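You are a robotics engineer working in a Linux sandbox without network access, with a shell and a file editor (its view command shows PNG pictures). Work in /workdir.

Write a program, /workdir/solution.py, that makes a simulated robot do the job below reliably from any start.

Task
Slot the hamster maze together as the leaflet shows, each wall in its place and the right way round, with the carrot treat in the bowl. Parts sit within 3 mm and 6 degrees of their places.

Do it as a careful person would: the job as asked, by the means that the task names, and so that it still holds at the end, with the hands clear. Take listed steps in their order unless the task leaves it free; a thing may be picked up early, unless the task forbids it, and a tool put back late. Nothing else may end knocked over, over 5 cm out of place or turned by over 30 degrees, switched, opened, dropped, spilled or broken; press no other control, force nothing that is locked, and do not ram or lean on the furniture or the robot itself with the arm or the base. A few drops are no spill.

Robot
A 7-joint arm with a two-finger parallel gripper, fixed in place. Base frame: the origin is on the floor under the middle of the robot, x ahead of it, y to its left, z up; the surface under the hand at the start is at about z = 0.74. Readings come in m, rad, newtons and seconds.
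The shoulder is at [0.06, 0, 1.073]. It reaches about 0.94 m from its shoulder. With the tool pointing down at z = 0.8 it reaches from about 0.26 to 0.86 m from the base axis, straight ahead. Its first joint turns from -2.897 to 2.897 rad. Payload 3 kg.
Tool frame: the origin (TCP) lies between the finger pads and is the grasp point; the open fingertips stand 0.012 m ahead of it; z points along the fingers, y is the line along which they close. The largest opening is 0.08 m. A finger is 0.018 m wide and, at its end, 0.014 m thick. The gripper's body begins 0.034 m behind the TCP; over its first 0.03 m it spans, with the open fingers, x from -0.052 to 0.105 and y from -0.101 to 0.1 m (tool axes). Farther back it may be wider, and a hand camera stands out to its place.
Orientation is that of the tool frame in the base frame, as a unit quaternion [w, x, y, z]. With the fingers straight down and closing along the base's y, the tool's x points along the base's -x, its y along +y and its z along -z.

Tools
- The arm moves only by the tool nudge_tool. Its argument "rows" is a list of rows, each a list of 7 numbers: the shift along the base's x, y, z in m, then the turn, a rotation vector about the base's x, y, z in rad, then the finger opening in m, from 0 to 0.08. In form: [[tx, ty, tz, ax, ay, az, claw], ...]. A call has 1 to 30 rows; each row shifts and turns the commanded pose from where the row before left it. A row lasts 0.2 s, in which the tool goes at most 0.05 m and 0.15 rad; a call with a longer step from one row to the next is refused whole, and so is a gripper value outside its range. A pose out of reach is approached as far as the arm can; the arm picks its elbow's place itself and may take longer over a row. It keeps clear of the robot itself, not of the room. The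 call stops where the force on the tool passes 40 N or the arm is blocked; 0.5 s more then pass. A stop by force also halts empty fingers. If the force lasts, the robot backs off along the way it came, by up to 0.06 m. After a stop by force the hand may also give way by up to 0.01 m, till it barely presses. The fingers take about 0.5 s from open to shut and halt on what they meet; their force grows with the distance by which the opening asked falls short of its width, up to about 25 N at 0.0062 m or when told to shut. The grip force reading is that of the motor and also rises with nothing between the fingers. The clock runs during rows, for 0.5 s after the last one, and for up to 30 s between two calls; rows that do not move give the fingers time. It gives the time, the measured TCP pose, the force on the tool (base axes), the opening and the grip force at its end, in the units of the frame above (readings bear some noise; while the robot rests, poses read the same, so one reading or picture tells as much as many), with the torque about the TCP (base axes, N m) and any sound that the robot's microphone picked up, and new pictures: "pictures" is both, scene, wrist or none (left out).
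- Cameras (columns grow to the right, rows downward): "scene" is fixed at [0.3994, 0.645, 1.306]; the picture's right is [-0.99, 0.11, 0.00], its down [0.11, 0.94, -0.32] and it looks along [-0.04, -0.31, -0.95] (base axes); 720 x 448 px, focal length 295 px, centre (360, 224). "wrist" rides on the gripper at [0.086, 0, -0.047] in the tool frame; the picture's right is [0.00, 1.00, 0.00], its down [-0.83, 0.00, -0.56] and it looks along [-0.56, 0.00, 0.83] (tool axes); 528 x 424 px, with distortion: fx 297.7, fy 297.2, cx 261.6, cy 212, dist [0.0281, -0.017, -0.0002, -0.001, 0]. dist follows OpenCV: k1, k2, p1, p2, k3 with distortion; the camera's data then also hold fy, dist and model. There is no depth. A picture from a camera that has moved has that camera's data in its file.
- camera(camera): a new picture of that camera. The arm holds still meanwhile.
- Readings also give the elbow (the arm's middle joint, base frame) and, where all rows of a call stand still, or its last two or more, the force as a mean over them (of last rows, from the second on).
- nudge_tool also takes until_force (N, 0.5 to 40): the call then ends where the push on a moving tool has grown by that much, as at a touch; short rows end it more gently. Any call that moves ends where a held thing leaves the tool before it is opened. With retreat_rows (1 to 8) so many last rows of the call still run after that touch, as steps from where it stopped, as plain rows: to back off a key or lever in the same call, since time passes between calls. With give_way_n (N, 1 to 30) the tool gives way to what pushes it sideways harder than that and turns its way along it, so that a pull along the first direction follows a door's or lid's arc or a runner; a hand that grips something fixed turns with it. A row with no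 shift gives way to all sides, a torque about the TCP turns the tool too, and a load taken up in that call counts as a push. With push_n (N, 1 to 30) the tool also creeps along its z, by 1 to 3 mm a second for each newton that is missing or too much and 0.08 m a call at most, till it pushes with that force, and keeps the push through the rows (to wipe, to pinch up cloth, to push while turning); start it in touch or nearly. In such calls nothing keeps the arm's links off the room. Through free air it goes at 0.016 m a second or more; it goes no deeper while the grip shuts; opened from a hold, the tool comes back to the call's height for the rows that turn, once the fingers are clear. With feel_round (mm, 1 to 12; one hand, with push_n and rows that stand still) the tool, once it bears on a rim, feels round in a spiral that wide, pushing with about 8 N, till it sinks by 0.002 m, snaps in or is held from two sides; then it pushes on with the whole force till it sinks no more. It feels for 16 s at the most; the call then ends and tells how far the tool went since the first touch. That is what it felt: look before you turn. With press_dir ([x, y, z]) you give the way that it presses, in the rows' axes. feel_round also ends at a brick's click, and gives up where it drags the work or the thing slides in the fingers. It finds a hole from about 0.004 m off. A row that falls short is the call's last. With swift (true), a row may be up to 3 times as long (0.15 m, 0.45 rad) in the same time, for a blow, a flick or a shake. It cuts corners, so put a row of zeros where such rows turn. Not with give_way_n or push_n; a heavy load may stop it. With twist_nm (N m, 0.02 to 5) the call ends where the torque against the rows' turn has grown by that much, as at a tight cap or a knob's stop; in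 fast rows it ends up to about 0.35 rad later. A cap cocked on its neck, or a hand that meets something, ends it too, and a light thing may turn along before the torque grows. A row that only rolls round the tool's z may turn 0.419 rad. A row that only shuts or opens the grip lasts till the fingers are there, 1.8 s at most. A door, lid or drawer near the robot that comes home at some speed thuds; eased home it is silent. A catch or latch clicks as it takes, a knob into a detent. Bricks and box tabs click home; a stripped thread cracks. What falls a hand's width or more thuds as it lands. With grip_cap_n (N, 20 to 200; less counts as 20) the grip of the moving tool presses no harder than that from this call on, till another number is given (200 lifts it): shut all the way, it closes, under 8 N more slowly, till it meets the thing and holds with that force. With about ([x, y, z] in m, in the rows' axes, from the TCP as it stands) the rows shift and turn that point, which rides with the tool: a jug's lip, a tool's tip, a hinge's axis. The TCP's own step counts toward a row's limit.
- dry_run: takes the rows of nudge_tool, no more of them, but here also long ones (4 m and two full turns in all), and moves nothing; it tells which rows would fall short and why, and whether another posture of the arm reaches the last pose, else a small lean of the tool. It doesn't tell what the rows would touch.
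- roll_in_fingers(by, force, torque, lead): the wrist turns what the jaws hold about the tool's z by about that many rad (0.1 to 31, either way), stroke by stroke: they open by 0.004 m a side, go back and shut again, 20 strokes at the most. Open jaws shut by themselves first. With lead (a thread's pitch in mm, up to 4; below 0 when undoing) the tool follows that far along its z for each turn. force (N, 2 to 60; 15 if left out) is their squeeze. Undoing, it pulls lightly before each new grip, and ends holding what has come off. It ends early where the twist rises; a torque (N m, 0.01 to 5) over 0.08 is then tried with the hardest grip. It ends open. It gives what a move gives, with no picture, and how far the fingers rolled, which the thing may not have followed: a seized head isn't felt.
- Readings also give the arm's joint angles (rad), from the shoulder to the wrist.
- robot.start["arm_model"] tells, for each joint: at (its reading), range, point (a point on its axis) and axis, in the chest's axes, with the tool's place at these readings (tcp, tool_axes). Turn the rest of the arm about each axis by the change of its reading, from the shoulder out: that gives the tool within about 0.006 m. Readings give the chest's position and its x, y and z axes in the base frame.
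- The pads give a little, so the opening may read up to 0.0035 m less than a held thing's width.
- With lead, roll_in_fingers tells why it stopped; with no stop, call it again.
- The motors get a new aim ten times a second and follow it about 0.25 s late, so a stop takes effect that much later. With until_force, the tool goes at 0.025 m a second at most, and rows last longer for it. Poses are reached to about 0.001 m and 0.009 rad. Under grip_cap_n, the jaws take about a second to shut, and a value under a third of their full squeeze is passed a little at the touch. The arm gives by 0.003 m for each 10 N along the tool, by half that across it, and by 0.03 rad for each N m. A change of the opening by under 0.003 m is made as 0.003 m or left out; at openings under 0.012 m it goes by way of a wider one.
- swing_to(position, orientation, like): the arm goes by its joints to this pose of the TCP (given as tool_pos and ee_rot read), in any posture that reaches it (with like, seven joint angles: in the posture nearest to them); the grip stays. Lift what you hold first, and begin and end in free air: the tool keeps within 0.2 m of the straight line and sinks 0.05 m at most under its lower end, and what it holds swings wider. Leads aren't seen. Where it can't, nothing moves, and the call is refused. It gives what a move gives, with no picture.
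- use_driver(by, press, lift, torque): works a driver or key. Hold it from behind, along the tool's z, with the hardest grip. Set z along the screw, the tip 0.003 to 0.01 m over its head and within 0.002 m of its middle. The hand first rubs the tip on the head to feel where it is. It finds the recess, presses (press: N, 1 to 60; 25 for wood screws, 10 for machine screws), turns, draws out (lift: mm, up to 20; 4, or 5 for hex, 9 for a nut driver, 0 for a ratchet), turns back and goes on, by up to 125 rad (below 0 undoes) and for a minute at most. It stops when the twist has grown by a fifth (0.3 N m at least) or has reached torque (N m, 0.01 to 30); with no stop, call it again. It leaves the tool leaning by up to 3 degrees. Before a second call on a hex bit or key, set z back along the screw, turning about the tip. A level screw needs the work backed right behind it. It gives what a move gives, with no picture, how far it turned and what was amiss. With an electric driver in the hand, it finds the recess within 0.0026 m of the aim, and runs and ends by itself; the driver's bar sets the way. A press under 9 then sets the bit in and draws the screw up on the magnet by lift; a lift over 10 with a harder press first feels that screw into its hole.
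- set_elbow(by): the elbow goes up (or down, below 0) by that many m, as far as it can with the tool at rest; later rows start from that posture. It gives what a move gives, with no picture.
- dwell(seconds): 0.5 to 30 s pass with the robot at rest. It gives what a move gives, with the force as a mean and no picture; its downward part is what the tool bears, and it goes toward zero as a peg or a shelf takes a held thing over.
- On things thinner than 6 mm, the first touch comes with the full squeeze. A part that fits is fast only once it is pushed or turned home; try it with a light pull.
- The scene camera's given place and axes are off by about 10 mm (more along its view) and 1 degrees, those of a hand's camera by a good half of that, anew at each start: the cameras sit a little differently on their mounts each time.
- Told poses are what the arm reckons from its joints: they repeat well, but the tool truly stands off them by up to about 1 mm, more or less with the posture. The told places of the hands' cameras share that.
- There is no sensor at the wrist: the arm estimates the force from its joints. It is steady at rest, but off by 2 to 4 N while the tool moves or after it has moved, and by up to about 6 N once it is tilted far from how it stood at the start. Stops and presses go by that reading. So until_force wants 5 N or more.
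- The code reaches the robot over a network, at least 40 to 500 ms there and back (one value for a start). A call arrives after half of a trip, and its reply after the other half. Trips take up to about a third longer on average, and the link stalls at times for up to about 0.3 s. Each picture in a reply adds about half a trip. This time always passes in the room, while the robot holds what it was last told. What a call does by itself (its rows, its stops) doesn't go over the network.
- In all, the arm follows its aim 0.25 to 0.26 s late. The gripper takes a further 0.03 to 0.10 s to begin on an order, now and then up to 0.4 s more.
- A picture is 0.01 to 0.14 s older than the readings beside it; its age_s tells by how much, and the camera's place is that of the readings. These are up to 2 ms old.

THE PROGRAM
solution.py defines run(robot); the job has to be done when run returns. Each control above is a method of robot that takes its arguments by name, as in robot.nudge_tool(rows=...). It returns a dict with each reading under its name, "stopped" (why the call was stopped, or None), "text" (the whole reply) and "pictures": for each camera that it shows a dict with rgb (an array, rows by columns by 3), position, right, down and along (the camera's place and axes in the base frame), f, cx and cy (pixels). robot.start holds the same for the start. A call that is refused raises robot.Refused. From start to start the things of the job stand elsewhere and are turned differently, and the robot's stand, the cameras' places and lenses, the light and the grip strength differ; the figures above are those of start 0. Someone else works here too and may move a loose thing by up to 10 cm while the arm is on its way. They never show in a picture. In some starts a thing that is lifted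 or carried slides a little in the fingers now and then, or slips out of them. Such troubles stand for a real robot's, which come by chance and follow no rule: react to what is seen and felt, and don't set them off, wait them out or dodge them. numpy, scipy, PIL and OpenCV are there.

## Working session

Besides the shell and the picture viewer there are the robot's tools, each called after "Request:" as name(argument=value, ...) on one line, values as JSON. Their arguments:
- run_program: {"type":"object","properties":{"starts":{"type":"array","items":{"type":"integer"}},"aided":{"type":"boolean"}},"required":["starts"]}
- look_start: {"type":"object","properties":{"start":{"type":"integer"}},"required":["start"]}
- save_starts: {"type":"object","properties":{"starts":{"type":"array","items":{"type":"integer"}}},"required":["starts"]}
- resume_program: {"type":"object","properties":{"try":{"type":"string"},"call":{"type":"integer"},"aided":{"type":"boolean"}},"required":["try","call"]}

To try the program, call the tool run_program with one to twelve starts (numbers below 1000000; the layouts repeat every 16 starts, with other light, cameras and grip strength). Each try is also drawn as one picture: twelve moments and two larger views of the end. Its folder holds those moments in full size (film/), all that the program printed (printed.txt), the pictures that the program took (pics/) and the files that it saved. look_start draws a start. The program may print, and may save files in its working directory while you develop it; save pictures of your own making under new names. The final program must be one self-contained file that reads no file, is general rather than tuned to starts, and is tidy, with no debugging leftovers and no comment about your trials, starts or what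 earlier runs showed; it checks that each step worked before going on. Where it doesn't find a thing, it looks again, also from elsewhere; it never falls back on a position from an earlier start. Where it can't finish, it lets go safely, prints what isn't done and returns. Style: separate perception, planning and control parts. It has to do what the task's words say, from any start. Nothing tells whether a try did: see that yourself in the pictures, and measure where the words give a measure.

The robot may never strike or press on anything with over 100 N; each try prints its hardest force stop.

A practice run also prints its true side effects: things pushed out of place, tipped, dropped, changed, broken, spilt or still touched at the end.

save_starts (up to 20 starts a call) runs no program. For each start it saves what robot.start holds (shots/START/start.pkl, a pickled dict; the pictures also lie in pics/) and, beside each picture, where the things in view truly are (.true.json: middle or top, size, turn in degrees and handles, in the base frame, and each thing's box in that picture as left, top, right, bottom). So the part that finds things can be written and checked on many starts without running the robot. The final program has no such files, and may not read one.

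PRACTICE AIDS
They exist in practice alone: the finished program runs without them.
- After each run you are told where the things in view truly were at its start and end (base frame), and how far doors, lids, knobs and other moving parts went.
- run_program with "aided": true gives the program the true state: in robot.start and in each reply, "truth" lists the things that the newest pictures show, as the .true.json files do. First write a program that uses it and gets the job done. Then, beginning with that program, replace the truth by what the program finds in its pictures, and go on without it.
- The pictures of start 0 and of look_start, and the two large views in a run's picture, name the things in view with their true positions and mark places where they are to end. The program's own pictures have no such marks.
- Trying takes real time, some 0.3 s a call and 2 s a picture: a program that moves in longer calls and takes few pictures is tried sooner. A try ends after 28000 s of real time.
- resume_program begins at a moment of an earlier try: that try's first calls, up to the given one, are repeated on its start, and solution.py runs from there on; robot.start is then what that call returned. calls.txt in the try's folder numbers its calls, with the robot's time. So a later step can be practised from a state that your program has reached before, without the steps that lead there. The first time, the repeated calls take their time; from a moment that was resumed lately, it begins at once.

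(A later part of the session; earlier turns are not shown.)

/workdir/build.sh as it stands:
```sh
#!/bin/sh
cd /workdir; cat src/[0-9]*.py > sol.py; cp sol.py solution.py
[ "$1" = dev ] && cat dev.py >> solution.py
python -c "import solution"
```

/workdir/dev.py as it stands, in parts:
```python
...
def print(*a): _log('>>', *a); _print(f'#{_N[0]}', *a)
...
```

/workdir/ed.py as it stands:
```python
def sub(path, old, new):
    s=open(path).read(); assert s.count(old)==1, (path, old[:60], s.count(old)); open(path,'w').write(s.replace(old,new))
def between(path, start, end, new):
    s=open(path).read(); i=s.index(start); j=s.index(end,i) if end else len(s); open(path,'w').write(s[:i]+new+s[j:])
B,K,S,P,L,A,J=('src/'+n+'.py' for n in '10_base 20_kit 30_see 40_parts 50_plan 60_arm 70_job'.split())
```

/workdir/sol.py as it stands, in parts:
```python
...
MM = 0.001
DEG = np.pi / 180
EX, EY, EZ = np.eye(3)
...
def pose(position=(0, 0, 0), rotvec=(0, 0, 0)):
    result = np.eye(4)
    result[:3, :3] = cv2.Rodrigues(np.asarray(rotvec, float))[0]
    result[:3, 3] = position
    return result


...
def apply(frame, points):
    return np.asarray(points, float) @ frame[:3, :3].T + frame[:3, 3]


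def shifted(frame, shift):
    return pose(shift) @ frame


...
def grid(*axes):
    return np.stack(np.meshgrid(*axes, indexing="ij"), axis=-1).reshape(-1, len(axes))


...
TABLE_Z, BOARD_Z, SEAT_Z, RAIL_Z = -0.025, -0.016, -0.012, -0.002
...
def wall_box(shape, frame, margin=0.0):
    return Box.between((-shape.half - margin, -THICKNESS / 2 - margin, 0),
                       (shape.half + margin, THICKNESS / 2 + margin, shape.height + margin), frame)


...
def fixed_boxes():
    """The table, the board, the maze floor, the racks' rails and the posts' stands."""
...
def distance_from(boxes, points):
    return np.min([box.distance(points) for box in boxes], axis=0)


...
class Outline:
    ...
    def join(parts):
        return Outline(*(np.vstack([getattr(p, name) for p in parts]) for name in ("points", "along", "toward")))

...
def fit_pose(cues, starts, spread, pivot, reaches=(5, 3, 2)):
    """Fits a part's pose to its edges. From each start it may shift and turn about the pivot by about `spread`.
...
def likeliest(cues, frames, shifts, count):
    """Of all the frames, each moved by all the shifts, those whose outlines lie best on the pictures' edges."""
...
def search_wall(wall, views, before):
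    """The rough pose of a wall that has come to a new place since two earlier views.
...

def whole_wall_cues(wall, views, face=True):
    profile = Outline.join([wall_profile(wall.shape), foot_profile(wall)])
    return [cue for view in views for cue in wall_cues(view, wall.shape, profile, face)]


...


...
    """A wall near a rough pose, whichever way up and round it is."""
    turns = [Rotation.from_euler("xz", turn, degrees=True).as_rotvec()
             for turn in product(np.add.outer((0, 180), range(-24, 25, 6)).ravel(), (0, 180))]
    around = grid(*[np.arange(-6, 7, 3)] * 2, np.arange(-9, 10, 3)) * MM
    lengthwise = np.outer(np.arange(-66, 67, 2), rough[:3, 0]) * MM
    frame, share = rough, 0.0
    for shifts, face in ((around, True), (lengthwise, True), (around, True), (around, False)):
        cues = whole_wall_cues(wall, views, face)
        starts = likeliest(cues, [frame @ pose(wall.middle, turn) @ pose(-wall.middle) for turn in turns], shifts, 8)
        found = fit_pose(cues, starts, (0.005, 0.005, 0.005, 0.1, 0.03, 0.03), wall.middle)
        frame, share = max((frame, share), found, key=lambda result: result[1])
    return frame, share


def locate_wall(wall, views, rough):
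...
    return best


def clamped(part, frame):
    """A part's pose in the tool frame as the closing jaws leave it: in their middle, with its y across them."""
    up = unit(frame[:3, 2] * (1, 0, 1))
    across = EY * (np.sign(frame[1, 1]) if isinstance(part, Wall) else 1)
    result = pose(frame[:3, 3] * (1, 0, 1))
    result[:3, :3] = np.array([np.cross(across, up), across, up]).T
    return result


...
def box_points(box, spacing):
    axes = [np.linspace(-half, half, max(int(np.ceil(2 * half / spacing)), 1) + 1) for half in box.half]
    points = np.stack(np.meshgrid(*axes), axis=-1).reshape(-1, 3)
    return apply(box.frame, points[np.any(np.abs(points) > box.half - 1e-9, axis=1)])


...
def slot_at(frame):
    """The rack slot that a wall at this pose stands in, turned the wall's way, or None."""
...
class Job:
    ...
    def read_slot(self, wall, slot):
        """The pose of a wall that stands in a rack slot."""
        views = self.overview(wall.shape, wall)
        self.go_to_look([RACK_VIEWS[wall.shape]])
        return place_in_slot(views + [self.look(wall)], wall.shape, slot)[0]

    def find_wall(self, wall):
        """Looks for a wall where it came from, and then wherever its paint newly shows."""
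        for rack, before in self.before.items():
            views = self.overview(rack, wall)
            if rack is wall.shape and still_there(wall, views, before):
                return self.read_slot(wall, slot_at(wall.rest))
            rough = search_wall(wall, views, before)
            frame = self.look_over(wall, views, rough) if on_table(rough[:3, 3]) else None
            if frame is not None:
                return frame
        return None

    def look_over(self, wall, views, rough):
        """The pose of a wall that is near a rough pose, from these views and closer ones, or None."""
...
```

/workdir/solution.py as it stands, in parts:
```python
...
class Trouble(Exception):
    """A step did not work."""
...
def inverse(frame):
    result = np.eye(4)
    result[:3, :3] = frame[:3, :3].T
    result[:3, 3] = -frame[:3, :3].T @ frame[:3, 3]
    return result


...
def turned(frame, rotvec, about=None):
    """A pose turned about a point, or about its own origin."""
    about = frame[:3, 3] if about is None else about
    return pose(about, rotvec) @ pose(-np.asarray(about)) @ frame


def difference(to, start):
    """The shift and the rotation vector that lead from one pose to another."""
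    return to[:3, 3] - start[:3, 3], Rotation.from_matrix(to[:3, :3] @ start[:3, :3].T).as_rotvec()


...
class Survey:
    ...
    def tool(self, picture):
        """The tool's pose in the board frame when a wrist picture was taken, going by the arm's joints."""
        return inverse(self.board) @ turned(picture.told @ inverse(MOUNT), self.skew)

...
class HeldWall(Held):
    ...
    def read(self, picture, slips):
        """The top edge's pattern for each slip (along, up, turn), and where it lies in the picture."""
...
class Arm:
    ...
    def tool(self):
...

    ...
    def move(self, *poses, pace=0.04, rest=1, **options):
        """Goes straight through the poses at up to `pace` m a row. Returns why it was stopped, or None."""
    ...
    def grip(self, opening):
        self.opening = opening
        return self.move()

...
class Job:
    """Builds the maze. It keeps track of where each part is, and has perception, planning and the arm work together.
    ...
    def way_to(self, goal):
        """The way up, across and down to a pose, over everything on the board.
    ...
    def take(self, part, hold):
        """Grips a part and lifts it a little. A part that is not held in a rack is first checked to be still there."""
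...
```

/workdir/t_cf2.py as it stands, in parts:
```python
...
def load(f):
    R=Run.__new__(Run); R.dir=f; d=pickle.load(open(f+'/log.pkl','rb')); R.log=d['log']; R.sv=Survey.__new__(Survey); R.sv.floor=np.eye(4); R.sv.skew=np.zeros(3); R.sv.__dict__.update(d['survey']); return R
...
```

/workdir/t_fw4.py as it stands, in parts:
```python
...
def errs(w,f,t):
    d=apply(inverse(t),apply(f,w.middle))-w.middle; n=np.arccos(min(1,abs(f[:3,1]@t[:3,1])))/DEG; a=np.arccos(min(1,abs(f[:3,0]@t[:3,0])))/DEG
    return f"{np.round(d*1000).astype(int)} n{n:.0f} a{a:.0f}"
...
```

```bash
cd /workdir; python - <<'E'
from ed import *
between(P,"def sweep_wall","def locate_wall",'''def sweep_wall(wall, views, rough, like):
    """The rough pose of a wall that has toppled near another rough pose and runs the same way as the pose `like`."""
    middle, heading = apply(rough, wall.middle), pose(rotvec=np.arctan2(like[1, 0], like[0, 0]) * EZ)
    frames = [pose(middle) @ heading @ pose(rotvec=roll * DEG * EX) @ pose(-wall.middle) for roll in range(0, 360, 6)]
    shifts = grid([0], np.arange(-42, 43, 3) * MM, np.arange(TABLE_Z - middle[2], 0.03, 0.003))
    return likeliest(whole_wall_cues(wall, views), frames, apply(heading, shifts), 1)[0]


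''')
sub(P,"def locate_wall(wall, views, rough):","def fit_wall(wall, views, rough):")
sub(P,'''def clamped(part''','''def locate_wall(wall, views, rough):
    """A wall near a rough pose. If it doesn't fit well there, it is sought more widely by its edges alone."""
    best = fit_wall(wall, views, rough)
    for like in (wall.rest, rough):
        if best[1] < 0.65:
            frame, share = fit_wall(wall, views, sweep_wall(wall, views, rough, like))
            card = box_points(wall_box(wall.shape, frame), 0.01)
            if share > best[1] and np.mean(distance_from(views[0].blockers + fixed_boxes(), card) < -0.002) < 0.05:
                best = frame, share
    return best


def clamped(part''')
E
./build.sh dev; cat > t_fw6.py <<'E'
from t_fw4 import *
def one(c):
    w=c['wall']; V=c['views']+c['close']; t=c['truth']; out=c['name']+f' {len(V)}'
    t0=time.time(); a=search_wall(w,c['views'],c['before']); rng=np.random.default_rng(1)
    for r in (a, t@pose(w.middle+(.02,.02,.015),(.8,0,0))@pose(-w.middle), shifted(t,(0,0,0))@pose((0,0,0))@pose(w.middle+(.03,0,.16))@pose(-w.middle)):
        f,s=locate_wall(w,V,r); out+=f"| {errs(w,f,t)} {s:.2f} "
    return out+f"{time.time()-t0:.0f}s"
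if __name__=='__main__':
    C=[c for c in pickle.load(open('fw.pkl','rb')) if c['fallen'] and c['truth'] is not None and not c['name'].startswith('024')]
    print('\n'.join(Pool(4).map(one,C,1)))
E
OMP_NUM_THREADS=1 python t_fw6.py; sed -n '/def sight_load/,/def press_home/p' src/70_job.py; cat src/60_arm.py
```

```text
042_130 blue long 37 4| [0 0 0] n0 a0 0.66 | [0 0 0] n0 a0 0.67 | [ 18  -2 164] n4 a3 0.32 105s
043_147 pink cross 96 4| [0 0 0] n0 a0 0.89 | [0 0 0] n0 a0 0.89 | [-11  15 142] n29 a1 0.44 62s
044_158 blue long 37 4| [0 0 0] n0 a0 0.78 | [-6 21 20] n45 a1 0.37 | [-12  42 110] n83 a0 0.41 125s
046_170 brown cross 77 4| [0 0 0] n0 a0 0.85 | [0 0 0] n0 a0 0.82 | [  5  31 121] n49 a0 0.45 63s
054_196 brown cross 104 6| [0 0 0] n2 a0 0.87 | [0 1 0] n1 a0 0.71 | [   5 -112   86] n82 a0 0.48 95s
054_197 red cross 72 4| [0 0 0] n0 a0 0.72 | [ 0 -1 -1] n1 a0 0.67 | [ 28  12 155] n2 a1 0.24 87s
054_203 brown cross 78 2| [ 1  0 -3] n10 a1 0.83 | [-9 10 15] n33 a1 0.72 | [ 69  13 155] n16 a1 0.44 40s
    def sight_load(self):
        """Where the held part is now."""
        part = self.held.part
        if self.arm.gap < part.least_gap:
            raise Trouble("it slipped out of the fingers")
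        view = self.survey.view(self.arm.look(), self.others(part))
        if not self.held.measure(view):
            raise Trouble("it slid in the fingers")
        frame = view.tool @ self.held.in_hand
        view.blockers += part.boxes(frame)
        over_floor = ground_level(frame[:3, 3]) == 0
        part.frame = self.survey.sighted(view, floor=over_floor, rails=not over_floor).tool @ self.held.in_hand
        return part.frame

    def bring(self, target, rounds):
        """Moves the held part to a pose, by sight."""
        arm = self.arm
        for _ in range(rounds):
            frame = self.sight_load()
            shift, turn = difference(target, frame)
            if np.abs(shift[:2]).max() < 0.0003 and np.abs(turn).max() < 0.15 * DEG and abs(shift[2]) < 0.002:
                break
            if arm.move(shifted(turned(arm.aim, turn, frame[:3, 3]), shift), pace=0.015, rest=2, until_force=12):
                raise Trouble("it met something on its way")

    # Setting a part into its place

    def work_in(self, goal, along, across):
        """Rubs the held part to and fro under a light push so that it drops in."""
        tool, yaw = self.arm.aim, 0.3 * across / 0.1 * isinstance(self.held.part, Wall)
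        steps = [(0, across, 0), (along, 0, yaw), (0, -across, 0), (-along, 0, -yaw), (0, across / 2, 0), (0, 0, 0)]
        way = [shifted(turned(tool, turn * EZ, goal[:3, 3]), goal[:3, :2] @ (x, y)) for x, y, turn in steps]
        self.arm.rub(way, 5.0)

    def rises(self, goal):
        """How far each lower corner of the held part is above its place."""
        part = self.held.part
        if isinstance(part, Wall):
            return apply(inverse(goal) @ self.sight_load(), np.outer((-1, 1), part.shape.half * EX))[:, 2]
        return np.full(2, (self.arm.tool @ self.held.in_hand)[2, 3] - goal[2, 3])

    def sink(self, goal, entry):
        """Pushes the held part down into its place for as long as it makes headway. Returns its corners' rises."""
        arm, part = self.arm, self.held.part
        force, rises = 9.0 if isinstance(part, Wall) else 6.0, np.full(2, np.inf)
        for tries_left in (3, 2, 1, 0):
            seated = (goal @ inverse(self.held.in_hand))[2, 3]
            if arm.aim[2, 3] < seated + 0.025 or not arm.lower(seated + 0.008, force):
                arm.lower(seated - 0.005, force, pace=0.002)
            before, rises = rises, self.rises(goal)
            caught_on_end = entry < 0.02 and np.ptp(rises) > 0.004
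            stuck = rises.sum() > before.sum() - 0.002 and not caught_on_end
            if rises.max() < SEATED or isinstance(part, Post) or stuck or not tries_left:
                break
            if caught_on_end:
                nudge = (0.0012 * np.sign(rises[0] - rises[1]), 0, 0.004)
                arm.move(shifted(arm.aim, goal[:3, :3] @ nudge), rest=2)
            elif rises.max() < min(entry - 0.004, 0.025):
                self.work_in(goal, 0.0005, 0.0005)
            else:
                self.work_in(goal, 0.0012, 0.0015)
        return rises

    def seat(self, goal, entry):
        """Sets the held part, from above, into a place that it enters by `entry`. Returns the pose it has got to.

        A wall that sticks deep in the other walls' slits is left there, as drawing it out would lift them too.
        """
        arm, part = self.arm, self.held.part
        hover = shifted(goal, (entry + 0.004) * EZ)
        for along, across in np.array(part.aims) * MM:
            self.bring(hover @ pose((along, across, 0)), 3)
            if isinstance(part, Carrot):
                arm.lower((goal @ inverse(self.held.in_hand))[2, 3])
                return goal
            rises = self.sink(goal, entry)
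            if rises.max() < (SEATED if isinstance(part, Wall) else entry / 2):
                return goal
            if rises.max() < entry / 3 or rises.min() < SEATED and rises.max() < min(entry, 0.012) - 0.0015:
                return part.frame
            arm.move(shifted(arm.aim, (entry + 0.008 - rises.min()) * EZ), pace=0.01, rest=2)
        if isinstance(part, Wall):
            self.overview(part.shape, part)
        raise Trouble(f"the {part.name} does not go into its place")

    def press_home(self, wall):
# ----------------------------------------------------------------------------------------------
# Control
# ----------------------------------------------------------------------------------------------

class Arm:
    """Moves the tool. Poses and forces are in `frame`: the base frame at first, later the board's.

    `skew` is the turn by which the tool stands off its told poses. `commanded` is a told pose in the base frame.
    """

    GIVE, TURN_A_ROW, OUT_OF_REACH = 0.0004, 0.14, "out of reach"

    def __init__(self, robot):
        self.robot, self.reply = robot, robot.start
        self.frame, self.skew = np.eye(4), np.zeros(3)
        self.commanded = tool_pose(self.reply)
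        self.opening = min(self.reply["finger_gap"], 0.08)

    @property
    def tool(self):
        return inverse(self.frame) @ turned(tool_pose(self.reply), self.skew)

    @property
    def aim(self):
        return inverse(self.frame) @ turned(self.commanded, self.skew)

    @property
    def force(self):
        return self.frame[:3, :3].T @ self.reply.get("mean force", self.reply["contact_force"])

    @property
    def gap(self):
        return self.reply["finger_gap"]

    @property
    def joints(self):
        return np.array(self.reply["joint angles"])

    def as_told(self, target):
        return turned(self.frame @ target, -self.skew)

    def call(self, control, **arguments):
        try:
            return control(**arguments)
        except self.robot.Refused as refusal:
            self.commanded = tool_pose(self.reply)
            raise Trouble(f"the robot refused a call ({refusal})") from refusal

    def move(self, *poses, pace=0.04, rest=1, **options):
        """Goes straight through the poses at up to `pace` m a row. Returns why it was stopped, or None."""
        rows = []
        for goal in map(self.as_told, poses):
            shift, rotvec = difference(goal, self.commanded)
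            count = max(1, int(np.ceil(max(np.linalg.norm(shift) / pace, np.linalg.norm(rotvec) / self.TURN_A_ROW))))
            shares = np.r_[0.5, np.ones(count - 1), 0.5] / count if count > 1 else [1.0]
            rows += [[*(share * shift), *(share * rotvec), self.opening] for share in shares]
            self.commanded = goal
        rows = np.array(rows + [[0] * 6 + [self.opening]] * rest, float)
        for part in np.array_split(rows, -(-len(rows) // 30)):
            self.reply = self.call(self.robot.nudge_tool, rows=part.tolist(), **options)
            stopped = self.reply["stopped"] or (self.OUT_OF_REACH if self.OUT_OF_REACH in self.reply["text"] else None)
            if stopped:
                self.commanded = tool_pose(self.reply)
                if "left the tool" in stopped:
                    raise Trouble("it slipped out of the fingers")
                return stopped
        return None

    def swing(self, target, joints):
        """Goes to a pose by the joints, into the posture that is nearest to the given one."""
        goal = self.as_told(target)
        x, y, z, w = Rotation.from_matrix(goal[:3, :3]).as_quat().tolist()
        self.reply = self.call(self.robot.swing_to, position=goal[:3, 3].tolist(), orientation=[w, x, y, z],
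                               like=joints.tolist())
        self.commanded = tool_pose(self.reply)

    def lower(self, z, force=6.0, pace=0.005):
        """Goes straight down to a height, or until the tool meets something. Returns whether it met something."""
        return bool(self.move(at_height(self.aim, z), pace=pace, until_force=force))

    def rub(self, poses, force):
        """Goes through the poses while it presses down with a steady force."""
        self.move(*poses, push_n=force, press_dir=[0, 0, -1], rest=2)
        self.commanded = shifted(tool_pose(self.reply), -force * self.GIVE * EZ)

    def press(self, force):
        self.rub([self.aim] * 8, force)

    def grip(self, opening):
        self.opening = opening
        return self.move()

    def settle(self):
        """In free air: brings the elbow back up if it has wandered aside, and the tool to its aim if it has drifted."""
        if abs(self.joints[2]) > 0.7:
            self.reply = self.call(self.robot.set_elbow, by=0.2)
        aim, (shift, turn) = self.aim, difference(self.aim, self.tool)
        if np.linalg.norm(shift) > 0.0015 or np.linalg.norm(turn) > 0.7 * DEG:
            self.commanded = tool_pose(self.reply)
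            self.move(aim, rest=2)

    def look(self):
        return Picture(self.call(self.robot.camera, camera="wrist")["pictures"]["wrist"], self.gap)
```

```bash
cd /workdir; python - <<'E'
from ed import *
sub(P,'''    return likeliest(whole_wall_cues(wall, views), frames, apply(heading, shifts), 1)[0]
''','''    cues = whole_wall_cues(wall, views)
    return fit_pose(cues, likeliest(cues, frames, apply(heading, shifts), 12), WALL_PLAY, wall.middle)[0]
''')
sub(P,"found = fit_pose(cues, starts, (0.005, 0.005, 0.005, 0.1, 0.03, 0.03), wall.middle)","found = fit_pose(cues, starts, WALL_PLAY, wall.middle)")
sub(P,"def whole_wall_cues","WALL_PLAY = (0.005, 0.005, 0.005, 0.1, 0.03, 0.03)\n\n\ndef whole_wall_cues")
sub(P,"""            if share > best[1] and np.mean(distance_from(views[0].blockers + fixed_boxes(), card) < -0.002) < 0.05:
""","""            sunk = np.mean(distance_from(views[0].blockers + fixed_boxes(), card) < -0.002)
            if share > max(best[1], 0.55) and sunk < 0.05:
""")
sub(J,"""            if frame is not None:
                return frame
        return None

    def look_over""","""            if frame is not None:
                return frame if slot_at(frame) is None else self.read_slot(wall, slot_at(frame))
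        return None

    def look_over""")
E
./build.sh dev; OMP_NUM_THREADS=1 python t_fw6.py; grep -h -B3 "left the tool" runs/04[2346]*/log.txt runs/05[34]*/log.txt runs/02[14]*/log.txt | grep "left the tool" | sed 's/.*at\[/[/; s/\] off\[/ | /; s/\].*row/ row/' | cut -c1-60 | head -50
```

```text
042_130 blue long 37 4| [0 0 0] n0 a0 0.65 | [0 0 0] n0 a0 0.67 | [ 18  -2 164] n4 a3 0.32 151s
043_147 pink cross 96 4| [0 0 0] n0 a0 0.89 | [0 0 0] n0 a0 0.89 | [-11  15 142] n29 a1 0.44 77s
044_158 blue long 37 4| [0 0 0] n0 a0 0.78 | [-6 21 20] n45 a1 0.37 | [ 75  11 156] n7 a0 0.22 153s
046_170 brown cross 77 4| [0 0 0] n0 a0 0.85 | [0 0 0] n0 a0 0.82 | [  6  11 154] n21 a0 0.42 84s
054_196 brown cross 104 6| [0 0 0] n2 a0 0.87 | [0 1 0] n1 a0 0.71 | [102  -7 155] n39 a1 0.21 108s
054_197 red cross 72 4| [0 0 0] n0 a0 0.72 | [ 0 -1 -1] n1 a0 0.67 | [ 28  12 155] n2 a1 0.24 92s
054_203 brown cross 78 2| [ 1  0 -3] n10 a1 0.86 | [-9 10 15] n33 a1 0.72 | [ 69  13 155] n16 a1 0.44 32s
[274.1  14.4 138.1 | 214.1   3.6 -31.7 row 4: the held thing
[-263.3  -38.8  172.  | -302.2  -79.8   60.5 row 5: the held
[-228.4 -196.7   61.2 | -318.6 -147.6    7.  row 4: the held
[230.4  10.1 138.7 | 110.4   4.2 -32.5 row 4: the held thing
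[263.8  16.6 176.7 | 203.8   4.9   6.  row 6: the held thing
[-263.7  -40.6  180.8 | -303.6  -81.6   69.4 row 5: the held
[342.2  15.8 174.1 | 462.2   4.5   4.8 row 7: the held thing
[-104.7 -141.2   51.  | -192.8  -95.5    8.5 row 11: the hel
[-296.5    8.6  142.4 | -296.5   87.6   29.5 row 5: the held
[365.  -44.5 169.8 | 485.    4.7  -0.6 row 5: the held thing
[-303.5   16.2  161.9 |   0.9  -0.  113.8 row 7: the held th
[197.1   6.3 176.5 | 317.1   5.    5.9 row 7: the held thing
[185.5  16.8 169.9 | 305.5   5.9  -9.6 row 5: the held thing
[-59.4 -40.1 226.7 | -374.2   -6.    48.5 row 3: the held th
[-302.5   11.7  140.  | -302.5   90.7   28.2 row 4: the held
[-261.3   66.8  187.6 | -262.   -34.2   75.6 row 7: the held
[365.4  16.3 160.1 | 245.4   5.   -9.3 row 5: the held thing
[349.   15.4 175.4 | 469.    4.1   5.2 row 6: the held thing
[-261.   -39.7  159.6 | -301.6  -80.7   67.7 row 5: the held
[159.5  11.6 174.5 | 39.5  0.9  5.  row 12: the held thing l
[-251.5   -3.5  140.8 | -251.1   75.5   28.9 row 6: the held
[-296.6    8.8  143.  | -296.6   87.8   30.7 row 5: the held
```

```bash
cd /workdir; cat > dev_slip.py <<'E'
# practice only: lets walls go on purpose, to exercise the recovery
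_DROPPED = []; _rng = [None]
_carry_home = Job.carry_home
def _dropping(self, part, hold, goal):
    if _rng[0] is None: _rng[0] = np.random.default_rng(int(abs(self.arm.frame[0, 3]) * 1e7) % 100000 + SEED)
    rng = _rng[0]
    if not isinstance(part, Wall) or part in _DROPPED or rng.random() > (0.8 if part.colour == 'brown' else 0.45):
        _DROPPED.append(part); return _carry_home(self, part, hold, goal)
    _DROPPED.append(part); self.take(part, hold); arm = self.arm
    way = self.way_to(shifted(goal, (part.entry + self.held.sag + 0.01) * EZ) @ inverse(self.held.in_hand))
    lengths = np.cumsum([np.linalg.norm(difference(b, a)[0]) for a, b in pairwise([arm.aim] + way)])
    at = rng.uniform(0.05, lengths[0] + 0.03) if rng.random() < 0.85 else rng.uniform(lengths[0], lengths[-1])
    k = min(int(np.searchsorted(lengths, at)), len(way) - 1); a = ([arm.aim] + way)[k]; u = 1 - (lengths[k] - at) / (lengths[k] - ([0] + list(lengths))[k] + 1e-9)
    d, r = difference(way[k], a); off = rng.normal(size=3) * 0.002 * (1, 1, 0)
    arm.move(*way[:k], shifted(turned(a, u * r, a[:3, 3]), u * d + off), rest=0)
    arm.opening = 0.014; arm.move(rest=3); arm.grip(0.0)
    raise Trouble(f"LET GO at {arm.tool[:3, 3] * 1000}")
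Job.carry_home = _dropping
_fit = Job.fit
def _fit2(self, part, *a): return True if isinstance(part, Post) else _fit(self, part, *a)
Job.fit = _fit2; Job.recheck_posts = lambda self: None
E
./build.sh dev; (echo; echo "SEED = 1"; cat dev_slip.py) >> solution.py; python -c "import ast;ast.parse(open('solution.py').read())"
```

```text
(no output)
```

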